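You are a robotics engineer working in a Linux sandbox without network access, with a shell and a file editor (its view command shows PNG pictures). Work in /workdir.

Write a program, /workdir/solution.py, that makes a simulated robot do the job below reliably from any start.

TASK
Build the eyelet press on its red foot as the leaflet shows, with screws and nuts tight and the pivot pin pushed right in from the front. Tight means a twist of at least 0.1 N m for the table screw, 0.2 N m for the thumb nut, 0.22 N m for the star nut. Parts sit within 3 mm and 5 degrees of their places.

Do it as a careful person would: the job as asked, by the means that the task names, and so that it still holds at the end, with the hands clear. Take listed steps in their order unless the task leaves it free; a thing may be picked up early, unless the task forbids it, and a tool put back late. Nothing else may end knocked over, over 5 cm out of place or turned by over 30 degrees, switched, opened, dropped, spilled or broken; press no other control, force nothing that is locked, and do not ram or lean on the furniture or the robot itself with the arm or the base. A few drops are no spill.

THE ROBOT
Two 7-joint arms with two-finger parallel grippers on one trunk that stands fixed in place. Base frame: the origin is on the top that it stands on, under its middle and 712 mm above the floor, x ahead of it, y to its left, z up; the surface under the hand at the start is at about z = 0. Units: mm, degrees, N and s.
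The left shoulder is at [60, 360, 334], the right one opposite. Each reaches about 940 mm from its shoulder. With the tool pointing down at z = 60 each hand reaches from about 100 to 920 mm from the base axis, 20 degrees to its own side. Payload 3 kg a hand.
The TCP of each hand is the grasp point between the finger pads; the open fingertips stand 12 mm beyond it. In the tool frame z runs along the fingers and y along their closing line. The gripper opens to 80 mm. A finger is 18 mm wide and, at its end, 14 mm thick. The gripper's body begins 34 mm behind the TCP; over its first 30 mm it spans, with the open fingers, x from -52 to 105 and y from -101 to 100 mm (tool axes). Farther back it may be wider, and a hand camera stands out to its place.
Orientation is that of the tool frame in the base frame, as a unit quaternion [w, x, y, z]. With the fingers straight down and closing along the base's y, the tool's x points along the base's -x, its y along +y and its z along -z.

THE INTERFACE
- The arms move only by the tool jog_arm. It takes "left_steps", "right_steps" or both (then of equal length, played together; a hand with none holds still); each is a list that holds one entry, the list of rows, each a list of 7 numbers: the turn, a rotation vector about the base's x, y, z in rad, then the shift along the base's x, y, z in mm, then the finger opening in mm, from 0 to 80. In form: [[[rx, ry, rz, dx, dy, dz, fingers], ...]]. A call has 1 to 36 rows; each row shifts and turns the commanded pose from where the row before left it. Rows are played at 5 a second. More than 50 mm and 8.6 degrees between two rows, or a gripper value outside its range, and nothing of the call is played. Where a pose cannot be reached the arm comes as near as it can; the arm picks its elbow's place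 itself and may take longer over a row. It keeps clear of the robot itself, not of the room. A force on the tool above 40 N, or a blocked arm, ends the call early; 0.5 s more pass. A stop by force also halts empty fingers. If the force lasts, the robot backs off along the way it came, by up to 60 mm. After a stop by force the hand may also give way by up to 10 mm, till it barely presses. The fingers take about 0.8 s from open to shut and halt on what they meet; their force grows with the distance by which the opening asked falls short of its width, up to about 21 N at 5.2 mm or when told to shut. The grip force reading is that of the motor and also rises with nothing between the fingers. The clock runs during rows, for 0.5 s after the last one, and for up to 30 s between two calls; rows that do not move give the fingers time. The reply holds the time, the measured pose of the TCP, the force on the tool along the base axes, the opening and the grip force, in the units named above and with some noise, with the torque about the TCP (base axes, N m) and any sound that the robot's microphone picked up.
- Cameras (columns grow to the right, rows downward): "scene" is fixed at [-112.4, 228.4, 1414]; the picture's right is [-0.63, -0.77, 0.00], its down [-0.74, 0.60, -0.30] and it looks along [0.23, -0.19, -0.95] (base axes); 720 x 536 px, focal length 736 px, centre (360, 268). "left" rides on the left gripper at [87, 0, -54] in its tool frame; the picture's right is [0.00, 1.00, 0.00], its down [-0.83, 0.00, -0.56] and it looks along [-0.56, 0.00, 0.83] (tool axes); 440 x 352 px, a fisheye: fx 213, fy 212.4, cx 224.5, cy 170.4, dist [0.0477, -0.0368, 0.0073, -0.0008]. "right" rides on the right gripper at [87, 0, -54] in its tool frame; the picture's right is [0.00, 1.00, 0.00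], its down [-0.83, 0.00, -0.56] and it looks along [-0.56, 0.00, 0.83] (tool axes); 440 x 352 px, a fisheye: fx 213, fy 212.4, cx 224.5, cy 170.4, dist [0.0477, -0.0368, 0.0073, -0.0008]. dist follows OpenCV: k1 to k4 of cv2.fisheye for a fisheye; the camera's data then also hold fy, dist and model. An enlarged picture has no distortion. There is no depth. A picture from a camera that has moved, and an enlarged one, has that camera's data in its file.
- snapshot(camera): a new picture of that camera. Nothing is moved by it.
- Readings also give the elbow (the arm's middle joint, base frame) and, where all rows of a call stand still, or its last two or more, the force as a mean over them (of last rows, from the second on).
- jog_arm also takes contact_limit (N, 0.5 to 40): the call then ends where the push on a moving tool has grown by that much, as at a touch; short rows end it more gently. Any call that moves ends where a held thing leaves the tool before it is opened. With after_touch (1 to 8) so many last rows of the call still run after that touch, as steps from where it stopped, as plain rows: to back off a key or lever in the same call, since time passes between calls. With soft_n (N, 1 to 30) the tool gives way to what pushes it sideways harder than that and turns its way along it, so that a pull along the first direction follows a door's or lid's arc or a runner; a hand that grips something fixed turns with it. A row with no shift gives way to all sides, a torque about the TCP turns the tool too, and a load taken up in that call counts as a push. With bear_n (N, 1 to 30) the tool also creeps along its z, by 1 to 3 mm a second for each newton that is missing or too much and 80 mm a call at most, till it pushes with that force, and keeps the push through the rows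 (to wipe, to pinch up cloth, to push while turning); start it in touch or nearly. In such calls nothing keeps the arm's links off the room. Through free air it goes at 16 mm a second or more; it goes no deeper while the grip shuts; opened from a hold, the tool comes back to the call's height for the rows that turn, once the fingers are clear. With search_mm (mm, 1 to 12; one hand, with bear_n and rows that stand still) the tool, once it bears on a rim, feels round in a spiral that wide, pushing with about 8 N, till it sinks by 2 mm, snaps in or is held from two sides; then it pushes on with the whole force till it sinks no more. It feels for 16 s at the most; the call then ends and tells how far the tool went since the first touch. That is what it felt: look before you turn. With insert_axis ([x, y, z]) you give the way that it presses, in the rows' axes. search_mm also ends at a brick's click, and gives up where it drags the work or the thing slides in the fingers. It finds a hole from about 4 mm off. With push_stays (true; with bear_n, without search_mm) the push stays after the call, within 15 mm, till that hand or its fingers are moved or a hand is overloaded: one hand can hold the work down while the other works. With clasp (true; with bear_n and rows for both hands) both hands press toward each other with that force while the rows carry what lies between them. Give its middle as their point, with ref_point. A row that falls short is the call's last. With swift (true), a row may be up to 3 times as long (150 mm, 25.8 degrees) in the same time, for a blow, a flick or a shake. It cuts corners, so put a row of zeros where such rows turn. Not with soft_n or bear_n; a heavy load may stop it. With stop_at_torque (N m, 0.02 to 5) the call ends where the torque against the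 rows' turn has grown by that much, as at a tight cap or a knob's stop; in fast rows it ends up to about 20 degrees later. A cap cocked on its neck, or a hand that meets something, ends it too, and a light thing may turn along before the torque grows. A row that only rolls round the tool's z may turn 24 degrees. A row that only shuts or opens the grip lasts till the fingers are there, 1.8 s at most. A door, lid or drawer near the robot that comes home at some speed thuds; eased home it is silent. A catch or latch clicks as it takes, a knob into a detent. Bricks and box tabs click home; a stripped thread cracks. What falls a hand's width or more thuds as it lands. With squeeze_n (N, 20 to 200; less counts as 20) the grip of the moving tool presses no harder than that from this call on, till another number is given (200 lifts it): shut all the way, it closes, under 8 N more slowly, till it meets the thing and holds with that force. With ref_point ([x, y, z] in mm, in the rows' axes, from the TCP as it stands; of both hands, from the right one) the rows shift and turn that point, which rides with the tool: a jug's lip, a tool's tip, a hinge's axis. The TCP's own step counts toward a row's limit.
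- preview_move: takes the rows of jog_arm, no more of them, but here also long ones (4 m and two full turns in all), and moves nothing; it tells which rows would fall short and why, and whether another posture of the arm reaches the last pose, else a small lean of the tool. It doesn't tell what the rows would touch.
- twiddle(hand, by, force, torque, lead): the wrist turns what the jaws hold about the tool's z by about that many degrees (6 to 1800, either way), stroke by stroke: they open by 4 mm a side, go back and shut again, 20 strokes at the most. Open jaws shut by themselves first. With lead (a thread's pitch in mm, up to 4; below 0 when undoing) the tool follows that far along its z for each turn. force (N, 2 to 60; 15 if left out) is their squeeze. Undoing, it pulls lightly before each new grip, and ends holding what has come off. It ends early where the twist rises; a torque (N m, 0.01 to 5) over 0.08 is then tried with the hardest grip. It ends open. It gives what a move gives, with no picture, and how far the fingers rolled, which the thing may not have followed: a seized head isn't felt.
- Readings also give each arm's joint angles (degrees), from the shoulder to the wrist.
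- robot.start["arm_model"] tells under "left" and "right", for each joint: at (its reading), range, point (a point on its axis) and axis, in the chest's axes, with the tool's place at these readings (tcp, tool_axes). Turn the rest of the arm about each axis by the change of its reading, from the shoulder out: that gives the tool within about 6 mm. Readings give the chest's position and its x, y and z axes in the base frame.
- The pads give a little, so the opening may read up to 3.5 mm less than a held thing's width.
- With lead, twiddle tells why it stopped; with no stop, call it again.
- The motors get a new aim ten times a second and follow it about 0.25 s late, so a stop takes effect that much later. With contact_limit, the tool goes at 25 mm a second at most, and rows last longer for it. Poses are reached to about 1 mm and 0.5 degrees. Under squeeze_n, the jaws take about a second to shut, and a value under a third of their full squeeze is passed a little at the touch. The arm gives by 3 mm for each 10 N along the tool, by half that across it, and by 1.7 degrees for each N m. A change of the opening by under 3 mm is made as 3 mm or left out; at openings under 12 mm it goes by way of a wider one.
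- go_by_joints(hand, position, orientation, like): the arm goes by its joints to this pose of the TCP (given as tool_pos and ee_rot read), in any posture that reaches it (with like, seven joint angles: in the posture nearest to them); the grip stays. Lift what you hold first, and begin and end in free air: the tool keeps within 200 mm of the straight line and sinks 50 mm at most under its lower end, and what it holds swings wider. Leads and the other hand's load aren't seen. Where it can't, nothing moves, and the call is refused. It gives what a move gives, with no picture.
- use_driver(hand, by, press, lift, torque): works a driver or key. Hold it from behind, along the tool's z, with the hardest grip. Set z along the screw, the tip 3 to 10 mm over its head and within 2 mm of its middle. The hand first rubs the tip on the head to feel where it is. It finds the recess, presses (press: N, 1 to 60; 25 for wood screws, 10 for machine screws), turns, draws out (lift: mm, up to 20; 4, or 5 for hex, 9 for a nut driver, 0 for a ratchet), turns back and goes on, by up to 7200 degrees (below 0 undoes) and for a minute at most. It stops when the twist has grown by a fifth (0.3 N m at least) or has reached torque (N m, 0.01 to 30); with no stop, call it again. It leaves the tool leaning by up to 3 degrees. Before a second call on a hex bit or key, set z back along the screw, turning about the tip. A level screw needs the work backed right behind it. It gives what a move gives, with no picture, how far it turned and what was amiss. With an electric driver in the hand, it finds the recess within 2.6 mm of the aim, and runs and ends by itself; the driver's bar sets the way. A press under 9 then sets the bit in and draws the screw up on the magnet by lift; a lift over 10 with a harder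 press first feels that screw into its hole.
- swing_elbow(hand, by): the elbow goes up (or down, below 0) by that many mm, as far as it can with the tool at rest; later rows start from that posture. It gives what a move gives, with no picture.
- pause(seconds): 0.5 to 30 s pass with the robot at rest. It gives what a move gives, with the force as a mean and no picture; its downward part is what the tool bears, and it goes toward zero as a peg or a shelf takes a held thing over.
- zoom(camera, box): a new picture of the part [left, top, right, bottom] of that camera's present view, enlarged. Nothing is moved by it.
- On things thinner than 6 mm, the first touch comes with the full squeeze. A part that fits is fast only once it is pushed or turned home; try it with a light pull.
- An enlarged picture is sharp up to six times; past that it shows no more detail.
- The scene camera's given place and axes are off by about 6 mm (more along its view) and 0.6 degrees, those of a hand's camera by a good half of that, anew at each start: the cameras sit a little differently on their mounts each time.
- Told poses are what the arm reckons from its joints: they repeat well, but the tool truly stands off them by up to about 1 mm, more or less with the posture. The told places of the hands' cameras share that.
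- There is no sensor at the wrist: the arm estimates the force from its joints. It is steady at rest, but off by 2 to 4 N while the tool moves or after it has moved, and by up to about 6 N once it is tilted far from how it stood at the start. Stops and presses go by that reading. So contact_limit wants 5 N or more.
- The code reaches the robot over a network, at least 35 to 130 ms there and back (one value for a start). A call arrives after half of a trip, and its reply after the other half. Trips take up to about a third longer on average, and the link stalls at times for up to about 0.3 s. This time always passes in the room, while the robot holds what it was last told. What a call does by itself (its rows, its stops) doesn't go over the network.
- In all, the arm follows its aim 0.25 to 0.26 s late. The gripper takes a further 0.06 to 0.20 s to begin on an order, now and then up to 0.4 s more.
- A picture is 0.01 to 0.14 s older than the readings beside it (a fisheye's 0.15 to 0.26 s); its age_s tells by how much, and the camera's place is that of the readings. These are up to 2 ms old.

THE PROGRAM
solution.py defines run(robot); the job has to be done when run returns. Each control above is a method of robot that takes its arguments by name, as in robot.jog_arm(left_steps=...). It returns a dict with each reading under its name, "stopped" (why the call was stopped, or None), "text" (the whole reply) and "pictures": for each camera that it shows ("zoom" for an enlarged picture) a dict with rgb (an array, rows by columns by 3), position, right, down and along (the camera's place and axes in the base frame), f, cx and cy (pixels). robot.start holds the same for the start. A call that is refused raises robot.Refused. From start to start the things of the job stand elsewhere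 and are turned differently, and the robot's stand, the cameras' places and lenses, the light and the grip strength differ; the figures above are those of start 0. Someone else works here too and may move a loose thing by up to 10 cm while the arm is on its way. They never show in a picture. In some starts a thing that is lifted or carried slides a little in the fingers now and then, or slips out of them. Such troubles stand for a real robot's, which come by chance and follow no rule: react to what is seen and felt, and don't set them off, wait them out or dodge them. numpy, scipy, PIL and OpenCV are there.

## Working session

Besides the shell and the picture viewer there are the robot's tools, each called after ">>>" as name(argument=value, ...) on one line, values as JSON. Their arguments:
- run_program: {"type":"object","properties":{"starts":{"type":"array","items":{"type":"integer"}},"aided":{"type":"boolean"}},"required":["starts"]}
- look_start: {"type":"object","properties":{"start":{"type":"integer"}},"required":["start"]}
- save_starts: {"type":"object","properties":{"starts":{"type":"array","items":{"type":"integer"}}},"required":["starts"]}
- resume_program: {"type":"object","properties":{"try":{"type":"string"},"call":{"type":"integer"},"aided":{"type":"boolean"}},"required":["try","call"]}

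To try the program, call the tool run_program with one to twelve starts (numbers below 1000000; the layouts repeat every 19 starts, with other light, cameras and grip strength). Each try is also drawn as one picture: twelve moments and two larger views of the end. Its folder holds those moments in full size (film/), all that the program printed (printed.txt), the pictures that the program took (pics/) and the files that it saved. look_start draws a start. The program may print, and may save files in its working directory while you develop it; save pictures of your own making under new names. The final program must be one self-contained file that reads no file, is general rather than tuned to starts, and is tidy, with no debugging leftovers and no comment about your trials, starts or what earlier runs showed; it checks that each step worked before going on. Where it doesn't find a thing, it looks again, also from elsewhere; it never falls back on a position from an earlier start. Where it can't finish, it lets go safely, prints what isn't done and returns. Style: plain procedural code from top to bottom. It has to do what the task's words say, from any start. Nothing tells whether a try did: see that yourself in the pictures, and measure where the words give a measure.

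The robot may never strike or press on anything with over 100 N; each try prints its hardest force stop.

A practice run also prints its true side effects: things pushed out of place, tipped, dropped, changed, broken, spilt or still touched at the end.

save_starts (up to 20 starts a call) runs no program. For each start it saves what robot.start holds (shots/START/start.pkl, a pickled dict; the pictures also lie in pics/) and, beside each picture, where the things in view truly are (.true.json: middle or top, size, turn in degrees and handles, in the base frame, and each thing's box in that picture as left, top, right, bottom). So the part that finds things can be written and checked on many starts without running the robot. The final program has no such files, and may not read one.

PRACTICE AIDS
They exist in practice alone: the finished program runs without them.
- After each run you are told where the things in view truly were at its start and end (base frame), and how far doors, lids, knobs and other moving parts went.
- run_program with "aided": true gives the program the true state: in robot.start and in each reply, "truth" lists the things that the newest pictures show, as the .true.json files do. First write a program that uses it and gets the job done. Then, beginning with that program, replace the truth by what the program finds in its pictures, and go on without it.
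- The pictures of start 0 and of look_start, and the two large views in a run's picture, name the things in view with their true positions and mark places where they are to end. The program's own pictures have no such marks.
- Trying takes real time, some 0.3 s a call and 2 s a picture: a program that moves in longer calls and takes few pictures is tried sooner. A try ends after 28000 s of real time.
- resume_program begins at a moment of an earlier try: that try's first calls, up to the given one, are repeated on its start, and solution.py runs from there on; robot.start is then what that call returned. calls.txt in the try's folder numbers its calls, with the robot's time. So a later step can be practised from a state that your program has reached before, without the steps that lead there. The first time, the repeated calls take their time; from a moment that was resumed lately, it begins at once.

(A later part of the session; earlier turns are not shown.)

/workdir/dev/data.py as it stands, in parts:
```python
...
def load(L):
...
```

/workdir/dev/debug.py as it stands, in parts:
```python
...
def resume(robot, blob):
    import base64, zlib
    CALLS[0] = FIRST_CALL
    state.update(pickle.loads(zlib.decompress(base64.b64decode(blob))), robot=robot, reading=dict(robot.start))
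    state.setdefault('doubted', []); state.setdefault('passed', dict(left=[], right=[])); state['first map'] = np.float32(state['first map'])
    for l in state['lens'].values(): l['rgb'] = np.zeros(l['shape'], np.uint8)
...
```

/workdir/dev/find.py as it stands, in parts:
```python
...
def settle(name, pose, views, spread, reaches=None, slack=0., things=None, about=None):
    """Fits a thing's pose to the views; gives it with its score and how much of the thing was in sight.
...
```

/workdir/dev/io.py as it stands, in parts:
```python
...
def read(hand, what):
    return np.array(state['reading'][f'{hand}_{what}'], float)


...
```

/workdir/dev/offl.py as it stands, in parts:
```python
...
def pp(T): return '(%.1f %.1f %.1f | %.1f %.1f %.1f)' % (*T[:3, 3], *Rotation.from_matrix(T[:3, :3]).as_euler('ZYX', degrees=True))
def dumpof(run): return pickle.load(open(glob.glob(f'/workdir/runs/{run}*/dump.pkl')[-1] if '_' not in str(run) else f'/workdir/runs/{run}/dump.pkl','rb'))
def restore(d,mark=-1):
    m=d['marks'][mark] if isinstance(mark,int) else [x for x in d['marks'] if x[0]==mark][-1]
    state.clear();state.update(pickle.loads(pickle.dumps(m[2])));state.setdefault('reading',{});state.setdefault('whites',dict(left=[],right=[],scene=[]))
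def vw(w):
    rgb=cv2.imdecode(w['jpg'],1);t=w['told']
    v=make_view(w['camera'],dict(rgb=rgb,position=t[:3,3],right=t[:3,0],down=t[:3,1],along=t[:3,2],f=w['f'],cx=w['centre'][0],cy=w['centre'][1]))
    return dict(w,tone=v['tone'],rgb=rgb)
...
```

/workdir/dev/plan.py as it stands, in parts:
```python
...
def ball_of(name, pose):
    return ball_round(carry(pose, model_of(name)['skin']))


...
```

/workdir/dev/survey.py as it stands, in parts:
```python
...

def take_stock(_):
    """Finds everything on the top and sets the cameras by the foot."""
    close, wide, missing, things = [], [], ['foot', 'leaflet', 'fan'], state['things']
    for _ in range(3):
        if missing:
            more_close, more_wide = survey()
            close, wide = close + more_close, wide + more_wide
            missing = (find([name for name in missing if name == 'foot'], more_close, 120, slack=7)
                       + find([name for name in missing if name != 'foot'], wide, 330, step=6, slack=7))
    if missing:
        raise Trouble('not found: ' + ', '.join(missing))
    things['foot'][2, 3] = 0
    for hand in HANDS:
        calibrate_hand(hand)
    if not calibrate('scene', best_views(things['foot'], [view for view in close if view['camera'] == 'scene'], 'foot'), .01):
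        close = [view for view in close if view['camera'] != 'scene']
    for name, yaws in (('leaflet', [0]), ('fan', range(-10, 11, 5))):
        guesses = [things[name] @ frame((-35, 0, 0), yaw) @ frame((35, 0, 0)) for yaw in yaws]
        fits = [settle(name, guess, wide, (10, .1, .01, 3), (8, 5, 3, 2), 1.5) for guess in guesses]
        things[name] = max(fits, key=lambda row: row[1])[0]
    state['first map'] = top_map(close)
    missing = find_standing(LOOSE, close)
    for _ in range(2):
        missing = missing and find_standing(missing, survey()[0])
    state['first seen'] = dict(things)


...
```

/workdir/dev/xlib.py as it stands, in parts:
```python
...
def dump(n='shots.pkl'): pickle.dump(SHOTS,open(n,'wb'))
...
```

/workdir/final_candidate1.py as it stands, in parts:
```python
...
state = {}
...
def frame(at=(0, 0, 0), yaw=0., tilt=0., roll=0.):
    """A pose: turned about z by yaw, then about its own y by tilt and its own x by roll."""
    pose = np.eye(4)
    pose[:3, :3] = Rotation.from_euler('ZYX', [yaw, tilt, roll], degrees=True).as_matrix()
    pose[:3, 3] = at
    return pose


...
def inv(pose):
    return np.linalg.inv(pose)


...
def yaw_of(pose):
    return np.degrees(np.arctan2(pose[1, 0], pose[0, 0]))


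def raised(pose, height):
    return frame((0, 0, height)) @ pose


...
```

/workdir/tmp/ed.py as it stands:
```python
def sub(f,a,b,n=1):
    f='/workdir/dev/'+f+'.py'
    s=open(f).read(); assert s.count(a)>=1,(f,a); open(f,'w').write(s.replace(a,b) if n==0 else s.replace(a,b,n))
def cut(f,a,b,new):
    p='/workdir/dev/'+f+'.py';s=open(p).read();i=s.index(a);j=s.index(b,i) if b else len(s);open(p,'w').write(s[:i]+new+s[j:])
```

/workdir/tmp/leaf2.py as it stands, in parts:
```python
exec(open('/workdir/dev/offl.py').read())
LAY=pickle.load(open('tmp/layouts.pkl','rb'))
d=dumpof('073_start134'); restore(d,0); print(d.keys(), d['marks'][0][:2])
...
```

View /workdir/tmp/a.png

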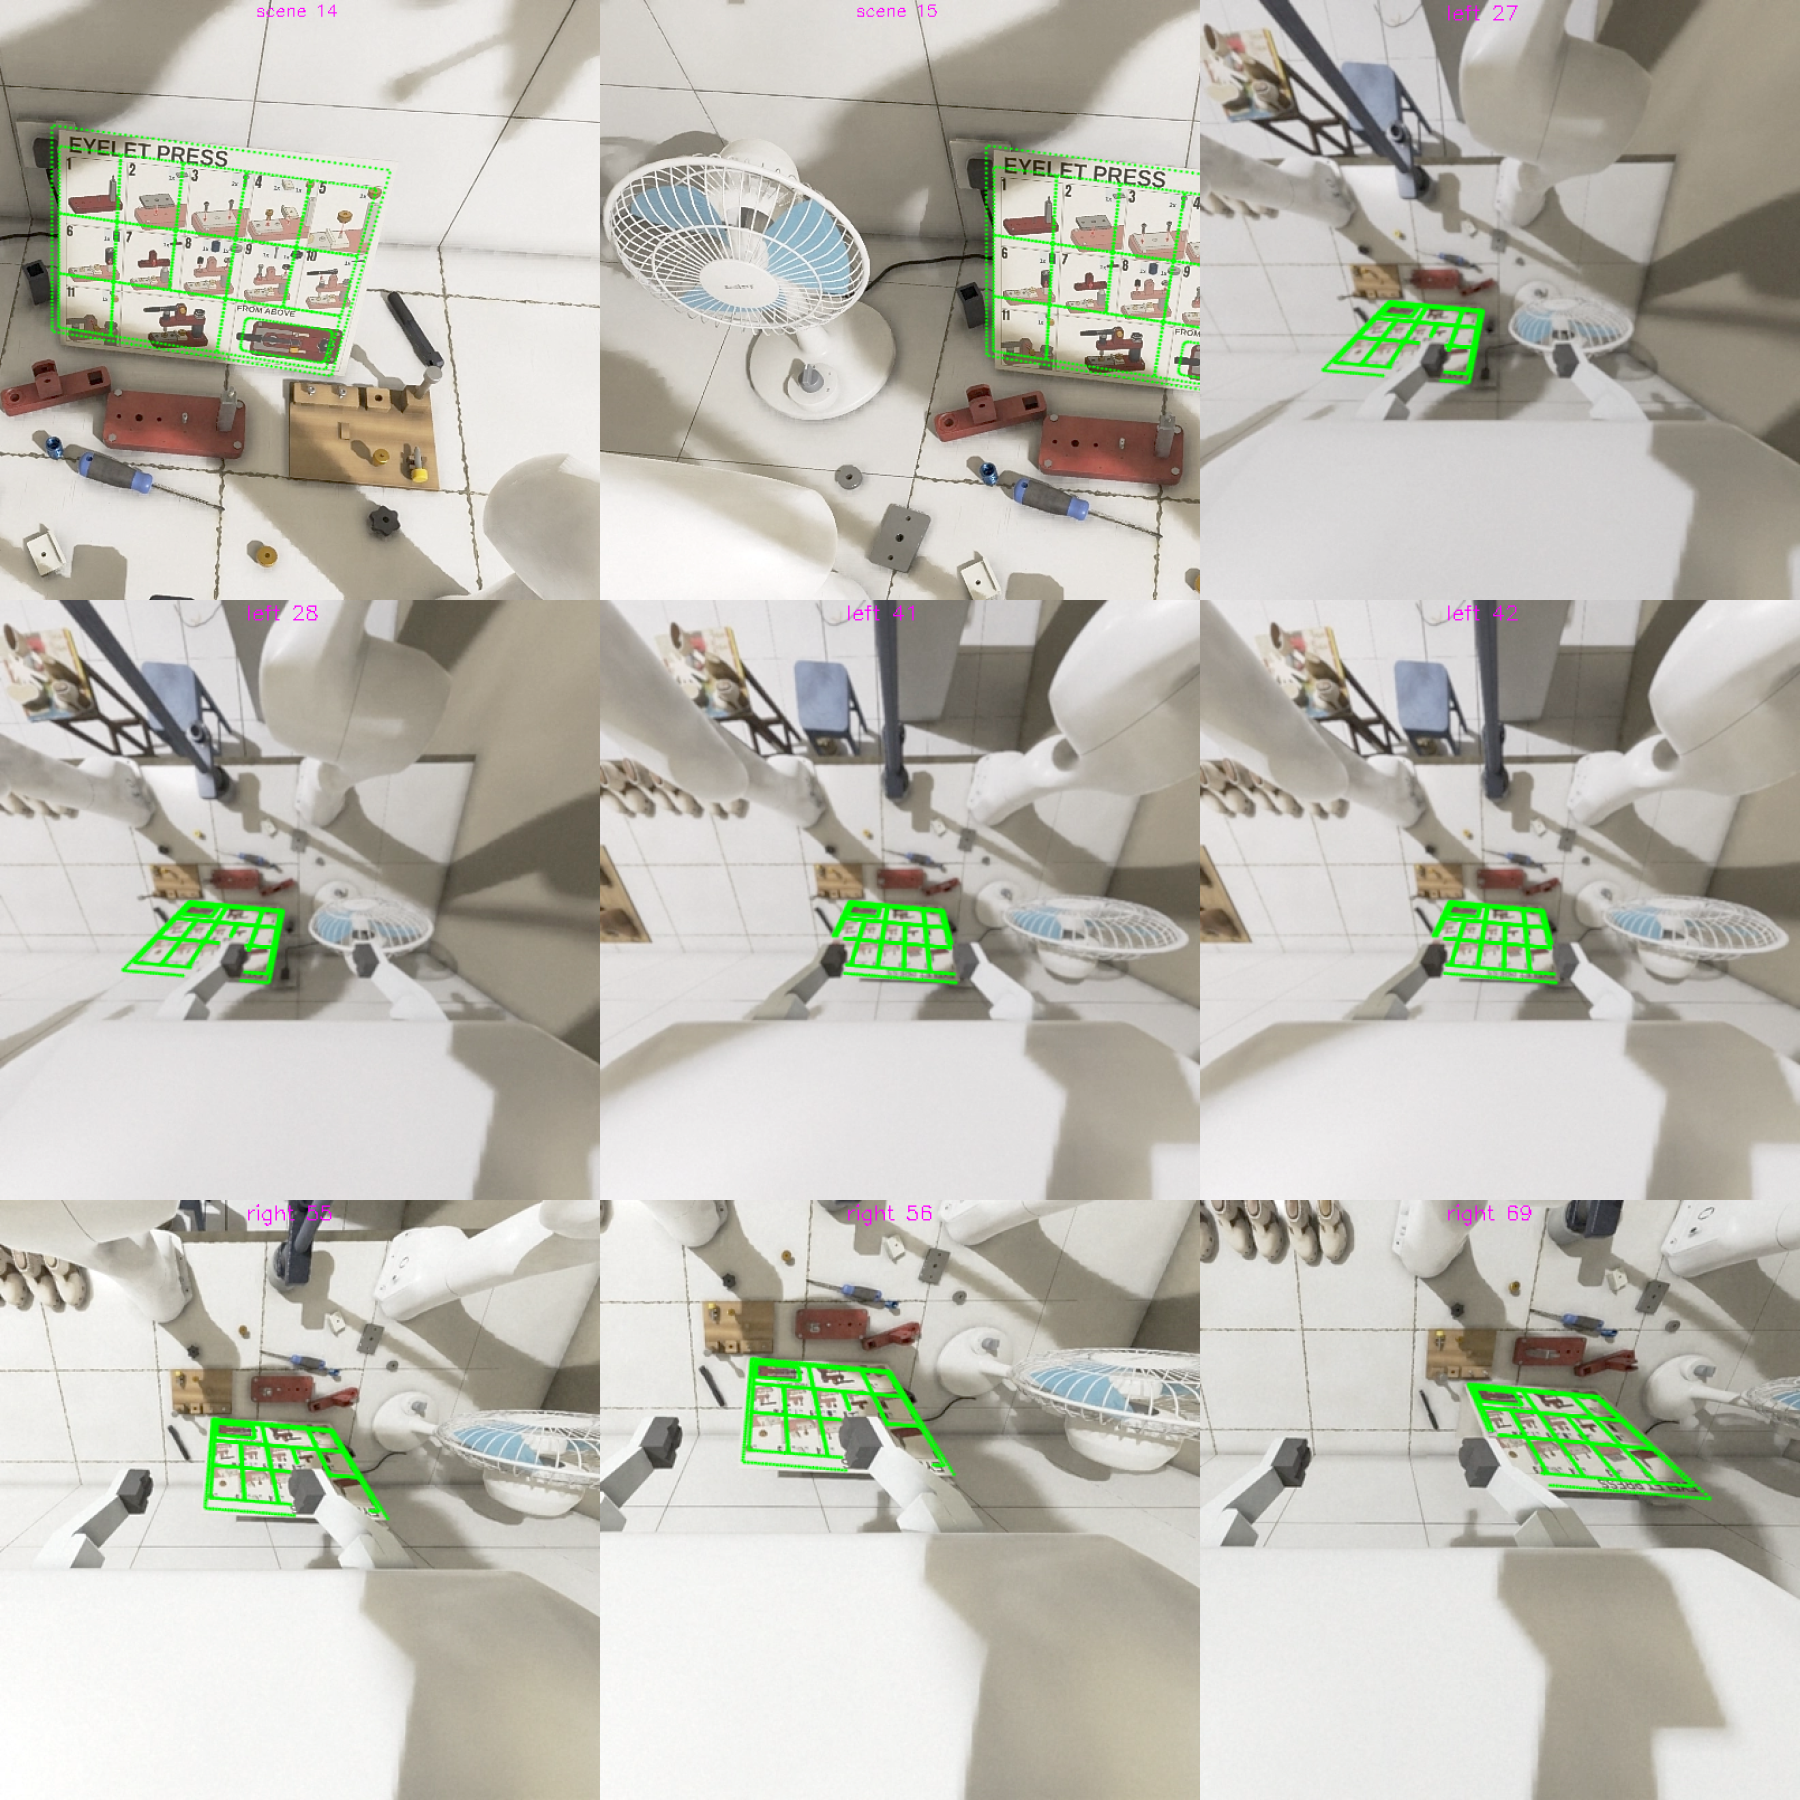

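```bash
cd /workdir && nproc && cat > tmp/leaf3.py <<'E'
exec(open('/workdir/dev/offl.py').read())
cv2.setNumThreads(1)
LAY=pickle.load(open('tmp/layouts.pkl','rb'))
for run in sys.argv[1:]:
    L=int(run.split('start')[1])%19
    d=dumpof(run); restore(d,0); V=d['views'][:90]
    wide=[vw(w) for w in V if abs(w['aim'][2]-130)<1]
    close=[vw(w) for w in V if abs(w['aim'][2])<.01 and w['aim'][0]==550 and abs(w['aim'][1]-state['things']['leaflet'][1,3])<260]
    T=state['things']; P=T['leaflet']; o=[]
    def rep(p,s=0):
        D=inv(LAY[L]['leaflet'])@p; o.append('%5.1f %5.1f %4.1f %.2f'%(D[0,3],D[1,3],yaw_of(D),s))
    rep(P); t=time.time()
    rep(*settle('leaflet',P,wide,(8,.1,.01,2),None,1.5)[:2])
    rep(*settle('leaflet',P,close,(8,.1,.01,2),None,1.5)[:2])
    rep(*settle('leaflet',P,close+wide,(8,.1,.01,2),None,1.5)[:2])
    print(run,'%2d'%L,' | '.join(o),len(close),'%.1fs'%(time.time()-t),flush=True)
E
time (ls -d runs/06[257]_* runs/07[23]_* | sed 's/runs.//' | OMP_NUM_THREADS=1 OPENBLAS_NUM_THREADS=1 xargs -P 4 -n 3 python tmp/leaf3.py | sort)
```

```text
2
062_start108 13  -0.8  -0.1  0.5 0.00 |  -1.1  -0.4  0.6 0.37 |  -5.0  -4.2  2.2 0.39 |  -3.7  -3.7  1.7 0.36 12 6.3s
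062_start109 14   5.3  11.8 -1.0 0.00 |   4.1  10.6 -1.0 0.38 |  -2.6   7.5 -2.4 0.14 |   1.5   8.1 -0.8 0.32 8 4.2s
062_start110 15   3.2  -1.1  1.7 0.00 |  -0.7   1.5  0.2 0.39 |  -6.9  -3.4  2.2 0.46 |  -6.7  -3.4  2.2 0.35 7 4.1s
062_start111 16   3.0   5.5 -0.3 0.00 |   2.9   6.0 -0.3 0.34 |  -0.0   2.7  0.2 0.45 |  -0.1   3.2  0.3 0.34 8 5.4s
062_start112 17   1.7   4.1 -0.1 0.00 |   4.0   1.8  0.9 0.40 |  -3.7  -1.4  1.2 0.48 |  -0.4  -0.0  0.6 0.35 8 4.9s
062_start113 18   3.8   5.7 -0.9 0.00 |   5.5   6.8 -0.3 0.35 |  -3.2  -5.4  0.9 0.44 |   0.0  -3.8  0.1 0.35 8 4.2s
062_start114  0  -3.3   2.0 -0.0 0.00 |  -0.9   1.2 -0.0 0.34 |  -7.5  -1.7  1.2 0.40 |  -4.2   0.1  0.1 0.35 12 6.6s
065_start115  1   5.1  12.3 -2.4 0.00 |   0.3   9.1 -0.6 0.36 |   1.7   9.9 -1.4 0.16 |   1.2   9.9 -1.1 0.32 8 4.5s
065_start116  2  -1.4   5.7  0.1 0.00 |   1.1   2.9 -0.8 0.36 |  -3.5  -0.3  0.1 0.36 |  -1.9  -0.6  0.1 0.33 12 4.8s
065_start117  3   3.5   2.3 -1.8 0.00 |   4.4   2.5 -2.2 0.36 |  -1.9  -2.7 -0.0 0.41 |   1.1  -1.2 -1.2 0.36 12 6.5s
065_start118  4  -0.7   1.3 -0.3 0.00 |  -0.9   1.6 -0.4 0.37 |  -7.6  -2.8  1.5 0.45 |  -7.5  -2.8  1.5 0.35 8 4.3s
065_start119  5  -1.9   0.7  0.5 0.00 |  -1.9   0.4  0.5 0.35 |  -6.3  -5.2  2.1 0.37 |  -7.1  -4.6  2.1 0.31 12 4.9s
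065_start120  6  -4.2   2.2  0.7 0.00 |  -4.1   1.6  0.7 0.36 | -10.2  -3.5  2.4 0.45 |  -9.8  -4.4  2.4 0.33 12 5.8s
065_start121  7   9.8   9.7  0.0 0.00 |   8.6   5.4 -1.3 0.35 |   0.2   0.9  0.1 0.46 |   1.5   1.3  0.1 0.31 12 5.4s
067_start122  8   2.9   3.8 -0.2 0.00 |   3.3   3.3 -0.1 0.32 |  -4.2  -1.6  1.7 0.44 |   0.7   1.1  0.3 0.33 8 4.4s
067_start123  9  -8.0   6.0 -1.5 0.00 |  -8.0   5.2 -1.5 0.39 | -13.2   0.4 -0.3 0.46 | -13.3   0.5 -0.2 0.36 12 6.3s
067_start124 10   4.1   5.1 -1.2 0.00 |   2.7   4.1 -0.8 0.35 |  -3.6  -0.8  1.2 0.42 |   0.7   1.9 -0.2 0.35 8 4.1s
067_start125 11  11.8   1.3 -2.1 0.00 |  10.6   3.9 -2.6 0.34 |   2.9  -0.2 -0.2 0.37 |  10.0   2.4 -2.5 0.31 8 4.1s
067_start135  2   2.5   8.2  0.7 0.00 |   2.0   8.8  0.2 0.33 |  -1.2   0.4  0.0 0.36 |   2.2  -1.5  1.3 0.33 12 6.2s
067_start140  7   7.0   6.8 -1.4 0.00 |   5.1   4.1 -1.0 0.36 |  -0.8   1.1  0.2 0.47 |   1.1   1.2  0.0 0.32 12 5.1s
072_start126 12   4.6   2.9  0.1 0.00 |   3.3   3.0 -0.3 0.32 |  -4.6  -0.8  1.4 0.45 |   0.1   1.1  0.4 0.35 8 3.8s
072_start127 13   0.8   1.5 -0.3 0.00 |  -0.9  -0.3  0.3 0.37 |  -5.7  -5.5  1.9 0.42 |  -3.2  -3.2  0.9 0.34 9 5.6s
072_start128 14  -0.7   1.1  0.5 0.00 |  -1.3   0.6  0.7 0.36 |  -7.8  -3.0  2.4 0.49 |  -3.0  -0.9  1.0 0.36 8 4.5s
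072_start129 15   1.5   0.8  0.3 0.00 |   1.6   0.3  0.4 0.36 |  -7.3  -2.4  1.9 0.44 |  -1.8  -0.3  0.3 0.34 8 4.2s
072_start130 16   5.6   7.7 -0.9 0.00 |   5.5   5.3 -0.6 0.36 |   1.0   2.8 -0.1 0.45 |   4.6   3.6 -0.8 0.34 6 3.4s
072_start131 17   1.9   6.1 -0.4 0.00 |   1.8   6.0 -0.5 0.40 |  -5.4   1.3  1.0 0.43 |  -0.3   1.3 -0.2 0.36 11 3.0s
073_start132 18  -1.2   5.6 -0.3 0.00 |  -0.5   8.8 -0.6 0.36 |  -6.3  -3.6  1.0 0.47 |  -2.3  -2.4 -0.1 0.36 8 3.0s
073_start133  0  -3.5   2.2 -0.5 0.00 |  -4.1   1.7 -0.4 0.37 |  -9.1  -3.6  1.2 0.45 |  -8.8  -2.8  1.2 0.35 12 4.3s
073_start134  1   4.8  15.3 -1.5 0.00 |   4.8  15.2 -1.5 0.34 |  -3.5   2.2  1.0 0.22 |   5.4  13.0 -1.6 0.30 8 2.9s
073_start136  3   5.4   4.3 -2.0 0.00 |   6.7   0.2 -0.7 0.37 |  -1.4  -1.6 -0.0 0.44 |  -1.5  -2.0  0.0 0.34 12 2.4s
073_start137  4  -1.2  -0.1 -0.3 0.00 |  -0.4   0.5 -0.6 0.38 |  -7.0  -5.2  1.3 0.49 |  -7.0  -5.1  1.3 0.35 8 3.6s
073_start138  5  -1.9   7.0  1.4 0.00 |   0.7  -0.1  0.7 0.35 |  -5.3   4.5  2.1 0.26 |  -4.9  -5.6  2.1 0.32 12 3.4s
073_start145 12   0.5   1.7  0.4 0.00 |   1.4   0.1  0.2 0.39 |  -3.5  -2.1  1.1 0.46 |  -1.8  -1.9  1.1 0.33 8 2.4s
real	0m48.742s
user	1m25.823s
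sys	0m9.772s
```

```bash
cd /workdir && cp -r dev dev_old14 && cat tmp/ed.py && cat > tmp/leaf3.py <<'E'
exec(open('/workdir/dev/offl.py').read())
import json
cv2.setNumThreads(1)
LAY=pickle.load(open('tmp/layouts.pkl','rb'))
def truth(L):
    for f in glob.glob(f'shots/{L}/pics/*scene*.true.json')+glob.glob(f'shots/{L}/*scene*.true.json'):
        j=json.load(open(f))
        for t in (j if isinstance(j,list) else j.get('things',[])):
            if 'leaflet' in str(t.get('name','')): return t
for run in sys.argv[1:]:
    L=int(run.split('start')[1])%19
    d=dumpof(run); restore(d,0); V=d['views'][:72]
    T=state['things']; P=T['leaflet']; o=[]
    close=[vw(w) for w in V if abs(w['aim'][2])<.01 and np.linalg.norm(w['aim']-ball_of('leaflet',P)[:3])<290]
    def rep(p,s=0):
        D=inv(LAY[L]['leaflet'])@p; o.append('%5.1f %5.1f %4.1f %.2f'%(D[0,3],D[1,3],yaw_of(D),s))
    t=time.time(); fits=[]
    for y in (-10,0,10):
        fits.append(settle('leaflet',P@frame((0,y,0)),close,(8,.1,.01,2),None,1.5)); rep(*fits[-1][:2])
    best=max(fits,key=lambda r:r[1])[0]
    pickle.dump(best,open(f'tmp/leaf_{run}.pkl','wb'))
    tr=truth(L)
    print(run,'%2d'%L,' | '.join(o),len(close),'%.1fs'%(time.time()-t),pp(best@frame((89,0,0))),tr and {k:v for k,v in tr.items() if k not in('box','name','size')},flush=True)
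E
time (echo 073_start133 073_start134 065_start115 062_start109 067_start135 073_start136 073_start137 073_start138 065_start120 065_start121 067_start122 067_start123 067_start124 067_start125 072_start126 072_start127 072_start129 072_start130 072_start131 073_start132 | OMP_NUM_THREADS=1 OPENBLAS_NUM_THREADS=1 xargs -P 2 -n 10 python tmp/leaf3.py | sort -k2 -n)
```

```text
def sub(f,a,b,n=1):
    f='/workdir/dev/'+f+'.py'
    s=open(f).read(); assert s.count(a)>=1,(f,a); open(f,'w').write(s.replace(a,b) if n==0 else s.replace(a,b,n))
def cut(f,a,b,new):
    p='/workdir/dev/'+f+'.py';s=open(p).read();i=s.index(a);j=s.index(b,i) if b else len(s);open(p,'w').write(s[:i]+new+s[j:])
073_start133  0  -9.1  -4.1  1.1 0.48 |  -9.1  -3.5  1.1 0.47 |  -9.3   6.0  1.1 0.23 16 2.0s (565.3 -149.4 3.4 | -4.1 0.0 0.0) None
065_start115  1  -1.2  -1.7 -0.3 0.33 |   1.6  10.3 -1.4 0.16 |  -0.0  17.4 -1.1 0.15 17 2.0s (539.5 -19.8 3.5 | -4.2 0.0 0.0) None
073_start134  1  -4.6  -0.3  1.8 0.41 |   0.3   6.8 -0.3 0.19 |  -1.2  31.0  0.0 0.19 17 2.1s (536.3 -14.9 0.9 | -2.1 0.0 0.0) None
067_start135  2  -4.5  -0.4  1.2 0.45 |  -2.9   0.2  0.6 0.37 |  -4.9  22.2  1.2 0.26 16 2.2s (530.3 -106.2 -1.9 | 1.1 0.0 -0.0) {'centre': [535.0, -108.0, 133.0], 'yaw': -89.0, 'tilt': 0, 'foot_top_z': [0.0, 265.0]}
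073_start136  3  -2.2  -2.2 -0.0 0.42 |  -1.4  -1.6 -0.0 0.47 |  -1.5   8.8 -0.0 0.25 16 2.0s (565.1 -132.5 2.3 | -1.8 0.0 -0.0) None
073_start137  4  -7.7  -4.1  1.3 0.52 |  -7.7  -3.2  1.3 0.52 |  -7.7  -3.1  1.3 0.52 12 1.5s (566.6 -42.3 3.7 | 1.8 0.0 -0.0) {'centre': [573.0, -43.0, 133.0], 'yaw': -88.0, 'tilt': 0, 'foot_top_z': [0.0, 265.0]}
073_start138  5  -4.9  -6.5  2.1 0.46 |  -4.5  -4.9  2.1 0.43 |  -5.3   4.9  2.1 0.26 15 1.9s (565.2 -123.7 0.9 | -3.7 0.0 0.0) None
065_start120  6  -9.7 -12.7  2.4 0.22 | -10.1  -3.5  2.4 0.49 | -10.5   7.1  2.4 0.26 15 1.9s (573.9 -124.4 2.1 | -2.5 0.0 0.0) {'centre': [579.0, -125.0, 133.0], 'yaw': -93.0, 'tilt': 0, 'foot_top_z': [0.0, 265.0]}
065_start121  7   0.0  -0.5  0.1 0.48 |   0.0  -0.4  0.1 0.48 |   0.2  11.6  0.1 0.28 15 1.9s (575.7 -140.6 1.6 | -1.2 0.0 -0.0) None
067_start122  8  -3.6  -1.0  1.7 0.46 |  -3.6  -0.9  1.7 0.46 |  -2.4  -0.6  1.6 0.42 13 2.0s (555.5 -175.7 1.0 | -1.7 0.0 -0.0) {'centre': [561.0, -178.0, 133.0], 'yaw': -92.0, 'tilt': 0, 'foot_top_z': [0.0, 265.0]}
067_start123  9 -13.1   0.2 -0.3 0.47 | -13.1   1.4 -0.3 0.46 | -13.1   2.2 -0.3 0.47 13 1.7s (566.6 -158.9 1.9 | -3.4 0.0 -0.0) None
067_start124 10  -3.9  -1.5  1.2 0.47 |  -3.9  -0.8  1.2 0.47 |  -4.7   0.0  1.2 0.45 13 1.6s (573.5 -63.8 1.9 | 3.0 0.0 0.0) None
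067_start125 11   0.0  -1.9  0.1 0.46 |   0.0  -1.2  0.1 0.45 |   5.4  -0.5 -1.6 0.31 17 2.0s (559.5 -20.9 -1.1 | 0.6 0.0 0.0) {'centre': [564.0, -21.0, 133.0], 'yaw': -89.0, 'tilt': 0, 'foot_top_z': [0.0, 265.0]}
072_start126 12  -4.6  -0.7  1.5 0.46 |  -4.5  -0.6  1.5 0.46 |  -5.0  16.4  1.4 0.21 11 1.3s (577.2 -172.9 1.1 | -2.4 0.0 -0.0) {'centre': [582.0, -174.0, 133.0], 'yaw': -93.0, 'tilt': 0, 'foot_top_z': [0.0, 265.0]}
072_start127 13  -7.9  -5.7  1.9 0.47 |  -6.8  -2.3  1.0 0.37 |  -7.8  10.5  1.9 0.24 10 1.2s (561.4 -150.4 2.4 | 2.6 0.0 0.0) None
062_start109 14  -1.1  -2.4 -0.1 0.26 |  -2.7   2.8  0.4 0.23 |  -0.9  15.2 -0.6 0.16 12 1.4s (577.9 -69.8 1.8 | 0.2 0.0 -0.0) None
072_start129 15  -6.9 -12.1  1.9 0.25 |  -7.8  -2.7  1.9 0.44 |  -7.7  12.4  1.9 0.23 12 1.6s (569.5 -165.1 0.4 | 1.8 0.0 -0.0) None
072_start130 16   1.1   2.7 -0.1 0.47 |   1.2   1.1 -0.1 0.48 |   1.1  12.4 -0.1 0.26 13 1.4s (568.6 7.8 2.1 | 4.7 0.0 -0.0) {'centre': [573.0, 9.0, 133.0], 'yaw': -85.0, 'tilt': 0, 'foot_top_z': [0.0, 265.0]}
072_start131 17  -5.4   2.8  1.1 0.47 |  -4.9   0.4  1.1 0.43 |  -5.1  15.2  1.1 0.23 14 1.8s (566.0 -333.2 2.9 | 0.9 0.0 0.0) None
073_start132 18  -6.2  -4.9  1.0 0.47 |  -6.2  -2.8  1.0 0.46 |  -6.5   5.6  1.0 0.26 12 1.5s (572.6 -169.1 3.4 | -1.7 0.0 -0.0) None
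real	0m21.437s
user	0m38.185s
sys	0m1.199s
```

```bash
cd /workdir && cat > tmp/e1.py <<'E'
exec(open('/workdir/tmp/ed.py').read())
cut('survey',"    for name, yaws in (('leaflet', [0])","    state['first map']","""    place_tall_things(close, wide)
""")
sub('survey','def take_stock(_):','''def place_tall_things(close, wide):
    """Fits the leaflet and the fan anew, each from several guesses, since their edges repeat."""
    things = state['things']
    leaflet = raised(things['leaflet'], -things['leaflet'][2, 3])
    near = [view for view in close if np.linalg.norm(view['aim'] - ball_of('leaflet', leaflet)[:3]) < 290] or wide
    things['leaflet'] = max((settle('leaflet', leaflet @ frame((0, y, 0), yaw), near, (8, .1, .01, 2), None, 1.5)
                             for y, yaw in product((-11, 0, 11), (-2, 0, 2))), key=lambda row: row[1])[0]
    things['fan'] = max((settle('fan', things['fan'] @ frame((-35, 0, 0), yaw) @ frame((35, 0, 0)), wide, (10, .1, .01, 3), (8, 5, 3, 2), 1.5)
                         for yaw in range(-10, 11, 5)), key=lambda row: row[1])[0]


def take_stock(_):''')
E
python tmp/e1.py && cat > tmp/leaf4.py <<'E'
exec(open('/workdir/dev/offl.py').read())
cv2.setNumThreads(1)
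LAY=pickle.load(open('tmp/layouts.pkl','rb'))
for run in sys.argv[1:]:
    L=int(run.split('start')[1])%19
    d=dumpof(run); restore(d,0); V=d['views'][:72]
    close=[vw(w) for w in V if abs(w['aim'][2])<.01 and w['aim'][0]>300]; wide=[vw(w) for w in V if abs(w['aim'][2]-130)<1]
    t=time.time(); place_tall_things(close,wide); p=state['things']['leaflet']
    D=inv(LAY[L]['leaflet'])@p
    pickle.dump(state['things'],open(f'tmp/lay_{L}.pkl','wb'))
    print(run,'%2d'%L,'%5.1f %5.1f %4.1f'%(D[0,3],D[1,3],yaw_of(D)),pp(p@frame((89,0,0))),'%.1fs'%(time.time()-t),flush=True)
E
time (echo 073_start133 065_start115 073_start134 062_start109 067_start135 073_start136 073_start137 073_start138 065_start120 065_start121 067_start122 067_start123 067_start124 067_start125 072_start126 072_start127 072_start129 072_start130 072_start131 073_start132 | OMP_NUM_THREADS=1 OPENBLAS_NUM_THREADS=1 xargs -P 2 -n 10 python tmp/leaf4.py | sort -k2 -n); grep -n "lever" runs/073_start133/log.txt | cut -c1-230 | head -60
```

```text
073_start133  0  -8.6  -2.4  1.1 (566.0 -147.8 0.0 | -4.1 0.0 0.0) 6.5s
065_start115  1  -4.8  -3.5  1.4 (535.9 -18.7 0.0 | -2.5 0.0 -0.0) 6.5s
073_start134  1  -4.9  -0.5  1.8 (536.0 -15.1 -0.0 | -2.1 0.0 0.0) 6.6s
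067_start135  2  -4.9  -1.0  1.2 (529.9 -106.8 0.0 | 1.1 0.0 0.0) 6.9s
073_start136  3  -0.8  -1.6 -0.0 (565.8 -132.5 0.0 | -1.8 0.0 0.0) 6.6s
073_start137  4  -6.6  -4.3  1.3 (567.7 -43.5 0.0 | 1.8 0.0 -0.0) 4.8s
073_start138  5  -4.7  -4.9  2.1 (565.5 -122.2 0.0 | -3.7 0.0 -0.0) 6.1s
065_start120  6  -9.5  -3.6  2.4 (574.5 -124.5 0.0 | -2.5 0.0 0.0) 6.1s
065_start121  7   0.7   0.2  0.1 (576.3 -140.0 0.0 | -1.2 0.0 -0.0) 5.9s
067_start122  8  -3.3  -1.6  1.7 (555.7 -176.3 0.0 | -1.7 0.0 -0.0) 6.2s
067_start123  9 -12.5   1.5 -0.3 (567.4 -157.6 0.0 | -3.4 0.0 -0.0) 5.5s
067_start124 10  -3.2  -1.3  1.2 (574.2 -63.5 0.0 | 3.0 0.0 -0.0) 5.2s
067_start125 11  -0.3  -1.3  0.1 (559.2 -20.3 -0.0 | 0.6 0.0 0.0) 6.2s
072_start126 12  -3.5  -0.0  1.5 (578.3 -172.3 0.0 | -2.4 0.0 -0.0) 4.3s
072_start127 13  -6.4  -4.8  1.9 (562.9 -149.5 -0.0 | 2.6 0.0 0.0) 5.1s
062_start109 14  -7.1  -4.1  1.8 (571.8 -68.6 0.0 | 2.1 0.0 0.0) 4.4s
072_start129 15  -7.1  -3.1  1.9 (570.2 -165.5 0.0 | 1.7 0.0 -0.0) 5.0s
072_start130 16   1.8   2.0 -0.1 (569.1 8.7 -0.0 | 4.7 0.0 -0.0) 4.8s
072_start131 17  -4.9   1.8  1.1 (566.6 -334.2 -0.0 | 0.9 0.0 0.0) 5.7s
073_start132 18  -5.1  -3.6  1.0 (573.8 -167.8 0.0 | -1.7 0.0 -0.0) 4.9s
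38:[134 92s]    found lever (358.5 -490.9 20.4 | 23.5 -2.1 -1.0) 0.53 0.31 0.27 0.26
476:[1167 1802s]    fit lever [273, 303, 316, 330]  d [-0.33 -0.55  0.  ] [-0.   -0.   -0.08] score 0.49 sight 3.67
631:[1491 2380s] plan_move lever <dict> [[0 (334.3 -85.7 145.0 | -90.0 -0.0 0.0)]] [(0.0 0.0 0.0 | 0.0 0.0 0.0)] 31.00 <function firm at 0x7f90ec3928e0> 36  -> <right tilt 0 cost 14 21 wait -45 at (325.2 -505.3 25.1 | -156.5 2.1 1
632:[1499 2407s]    fit lever [399]  d [ 0.7  -3.11 -0.01] [-0.    0.   -0.97] score 0.19 sight 0.93
633:[1499 2407s] take lever <right tilt 0 cost 14 21 wait -45 at (325.2 -505.3 25.1 | -156.5 2.1 1.0) top [ 325. -765.  154.]> RAISED Trouble('the lever is not where it was')
634:[1499 2407s] TROUBLE mount lever the lever is not where it was
638:[1589 2441s] MARK search lever
639:[1589 2441s]    found lever (360.1 -494.7 14.7 | 23.4 -1.7 -0.4) 0.61 0.38 0.38 0.35 0.35 0.33 0.31 0.28 0.26 0.24
640:[1599 2474s]    found lever (360.5 -495.0 11.7 | 23.1 -2.4 -0.3) 0.66 0.34 0.27 0.26 0.23 0.22
641:[1599 2474s] EXAMINE lever [ 305.57 -519.38   14.45] views 475 477 0.45 (360.5 -494.9 14.1 | 23.1 -2.4 -0.3) 0.34 (360.3 -495.2 14.6 | 23.0 -1.7 -0.4)
642:[1611 2494s]    found lever (439.3 -371.4 10.0 | -84.2 -0.3 -1.0) 0.21 0.17 0.16 0.16 0.13 0.13
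643:[1611 2494s] EXAMINE lever [ 478.15 -355.31   12.  ] views 478 480 0.21 (439.7 -371.2 12.1 | -82.5 -0.3 -1.0) 0.16 (442.0 -383.6 12.2 | -82.0 -1.1 -0.6)
644:[1621 2512s]    found lever (368.3 -104.4 25.3 | -91.3 1.8 90.2) 0.31 0.23 0.15
645:[1621 2512s]    found lever (352.6 -111.1 34.6 | -92.6 1.8 89.9) 0.35 0.35 0.35 0.31 0.30 0.23
646:[1621 2512s]    found lever (359.0 -121.2 112.3 | -89.2 -1.2 -0.3) 0.20 0.19 0.18 0.17 0.15 0.13
647:[1621 2512s] EXAMINE lever [334.27 -26.69 145.  ] views 481 483 0.32 (368.1 -113.0 34.7 | -91.5 1.6 90.2) 0.32 (355.0 -124.1 41.3 | -89.2 -2.0 -0.3)
648:[1638 2552s] EXAMINE lever [127.5  239.57  12.  ] views 484 486 0.00 (186.6 239.0 12.0 | -0.8 0.0 -0.0)
649:[1658 2585s]    found lever (279.0 -24.5 4.3 | 88.9 1.1 90.0) 0.26 0.26 0.22 0.22 0.22 0.20
650:[1658 2585s]    found lever (287.2 -164.2 114.1 | -90.2 0.0 -0.3) 0.15 0.12 0.10 0.09 0.01 0.01
651:[1658 2585s]    found lever (269.3 -161.6 30.3 | -91.8 -1.7 0.8) 0.22 0.20 0.19 0.18 0.18 0.17
652:[1658 2585s]    found lever (269.2 -161.6 30.5 | -91.8 -1.6 0.7) 0.21 0.21 0.20 0.17 0.16 0.14
653:[1658 2585s]    found lever (266.7 -172.7 37.7 | -91.7 -1.1 0.1) 0.20 0.15 0.13 0.13 0.12 0.11
654:[1658 2585s] EXAMINE lever [ 282.54 -102.27    7.53] views 487 489 0.24 (276.3 -165.7 6.8 | -90.6 1.5 90.1) 0.22 (282.5 -161.8 6.5 | -88.7 2.6 89.4)
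655:[1658 2585s] RESULT lever ('(368.1 -113.0 34.7 | -91.5 1.6 90.2)', array([368.11, -54.04,  37.54]))
657:[1658 2585s] plan_move lever <dict> [[0 (334.3 -85.7 145.0 | -90.0 -0.0 0.0)]] [(0.0 0.0 0.0 | 0.0 0.0 0.0)] 31.00 <function firm at 0x7f90ec3928e0> 36  -> None cpu 4.1
658:[1658 2585s] plan_move lever <dict> <32> {limit=36 anyhow=False} -> None cpu 4.1
659:[1658 2585s] plan_move lever <dict> <32> {limit=36 anyhow=True} -> None cpu 1.7
660:[1658 2585s] plan_move lever <dict> [[0 (334.3 -85.7 145.0 | -90.0 -0.0 0.0)]] [(0.0 0.0 0.0 | 0.0 0.0 0.0)] 31.00 <function firm at 0x7f90ec3928e0> 55  -> None cpu 4.1
661:[1658 2585s] plan_move lever <dict> <32> {limit=55 anyhow=False} -> None cpu 4.1
662:[1658 2585s] plan_move lever <dict> <32> {limit=55 anyhow=True} -> None cpu 2.7
663:[1658 2585s] plan_push lever <dict> 55  -> None cpu 35.7
664:[1658 2585s] push_aside lever 55  -> False cpu 35.7
665:[1658 2585s] make_room lever [[0 (334.3 -85.7 145.0 | -90.0 -0.0 0.0)]] 55 <function fetch.<locals>.any_plan_for at 0x7f90e9f47240>  -> False cpu 0.0
666:[1658 2585s] plan_move lever <dict> [[0 (334.3 -85.7 145.0 | -90.0 -0.0 0.0)]] [(0.0 0.0 0.0 | 0.0 0.0 0.0)] 31.00 <function firm at 0x7f90ec3928e0> 100  -> None cpu 3.9
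667:[1658 2585s] plan_move lever <dict> <32> {limit=100 anyhow=False} -> None cpu 3.9
668:[1658 2585s] plan_move lever <dict> <32> {limit=100 anyhow=True} -> None cpu 2.7
669:[1658 2585s] plan_push lever <dict> 100  -> None cpu 35.5
670:[1658 2585s] push_aside lever 100  -> False cpu 35.5
671:[1658 2585s] make_room lever [[0 (334.3 -85.7 145.0 | -90.0 -0.0 0.0)]] 100 <function fetch.<locals>.any_plan_for at 0x7f90e8f6a5c0>  -> False cpu 0.0
672:[1658 2585s] TROUBLE mount lever no way to take the lever
676:[1748 2648s] MARK search lever
677:[1748 2648s]    found lever (359.9 -494.3 15.8 | 23.6 -2.0 -0.5) 0.61 0.35 0.32 0.31 0.30 0.30 0.29 0.29 0.28 0.22
678:[1761 2682s]    found lever (440.8 -371.6 13.6 | -84.2 -2.1 0.8) 0.20 0.19 0.16 0.15 0.10 0.06
679:[1761 2682s] EXAMINE lever [ 478.17 -355.36   12.  ] views 565 567 0.19 (440.8 -371.5 13.5 | -84.2 -2.1 0.8) 0.17 (442.9 -384.4 14.1 | -83.8 -2.3 1.0)
680:[1775 2708s]    found lever (184.1 -166.5 12.7 | -107.6 -1.3 0.1) 0.27 0.25 0.22 0.20 0.20 0.18
681:[1775 2708s] EXAMINE lever [222.56 -86.9   10.22] views 568 570 0.25 (225.0 -40.9 6.3 | 72.6 1.9 90.2) 0.17 (234.3 -28.8 12.3 | 78.9 -1.3 1.3)
682:[1792 2740s]    found lever (374.5 -20.7 11.7 | 97.6 -1.3 0.0) 0.12
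683:[1792 2740s]    found lever (370.7 -114.4 21.8 | -92.1 2.0 89.6) 0.24 0.10
684:[1792 2740s]    found lever (359.2 -151.8 33.3 | -87.5 2.3 90.1) 0.18 0.12 0.08 0.08 0.08 0.03
685:[1792 2740s]    found lever (372.5 -113.5 108.4 | -90.9 3.6 90.1) 0.13 0.10 0.06 0.04 0.02 0.01
686:[1792 2740s] EXAMINE lever [368.11 -54.04  37.54] views 571 573 0.19 (356.3 -151.1 34.4 | -91.3 2.3 90.1) 0.12 (369.0 -114.7 25.4 | -93.1 2.0 89.6)
687:[1805 2772s]    found lever (360.3 -494.6 11.6 | 23.3 -2.3 -0.0) 0.63 0.35 0.35 0.25 0.21 0.20
688:[1805 2772s] EXAMINE lever [ 303.99 -515.79   19.86] views 574 576 0.51 (360.6 -494.7 13.9 | 23.2 -2.3 -0.0) 0.34 (358.0 -494.1 7.2 | 24.1 1.2 90.2)
689:[1816 2789s]    found lever (367.9 -112.6 25.6 | -91.3 1.7 90.1) 0.31 0.24 0.21 0.20
690:[1816 2789s]    found lever (352.2 -111.3 35.1 | -92.7 1.8 89.9) 0.38 0.33 0.32 0.31 0.29 0.20
691:[1816 2789s]    found lever (302.5 -128.9 113.9 | -88.5 -1.0 -0.6) 0.20 0.19 0.16 0.15 0.13 0.08
692:[1816 2789s] EXAMINE lever [334.27 -26.69 145.  ] views 577 579 0.36 (352.1 -111.4 34.4 | -92.8 1.8 89.9) 0.30 (307.2 20.8 34.5 | 95.0 1.7 89.9)
693:[1835 2829s]    found lever (644.3 51.9 5.2 | -3.8 1.6 89.1) 0.27 0.25 0.23 0.22 0.20 0.17
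694:[1835 2829s] EXAMINE lever [569.63  55.23  10.08] views 580 582 0.24 (644.0 51.7 6.7 | -4.2 1.6 89.1) 0.21 (504.7 64.9 6.4 | 173.4 1.9 90.4)
695:[1853 2864s] EXAMINE lever [127.45 239.22  12.  ] views 583 585 0.00 (186.7 238.8 12.0 | -0.6 0.0 -0.0) -0.05 (185.9 238.8 12.4 | -1.1 2.2 1.3)
real	1m5.331s
user	1m59.349s
sys	0m2.582s
```

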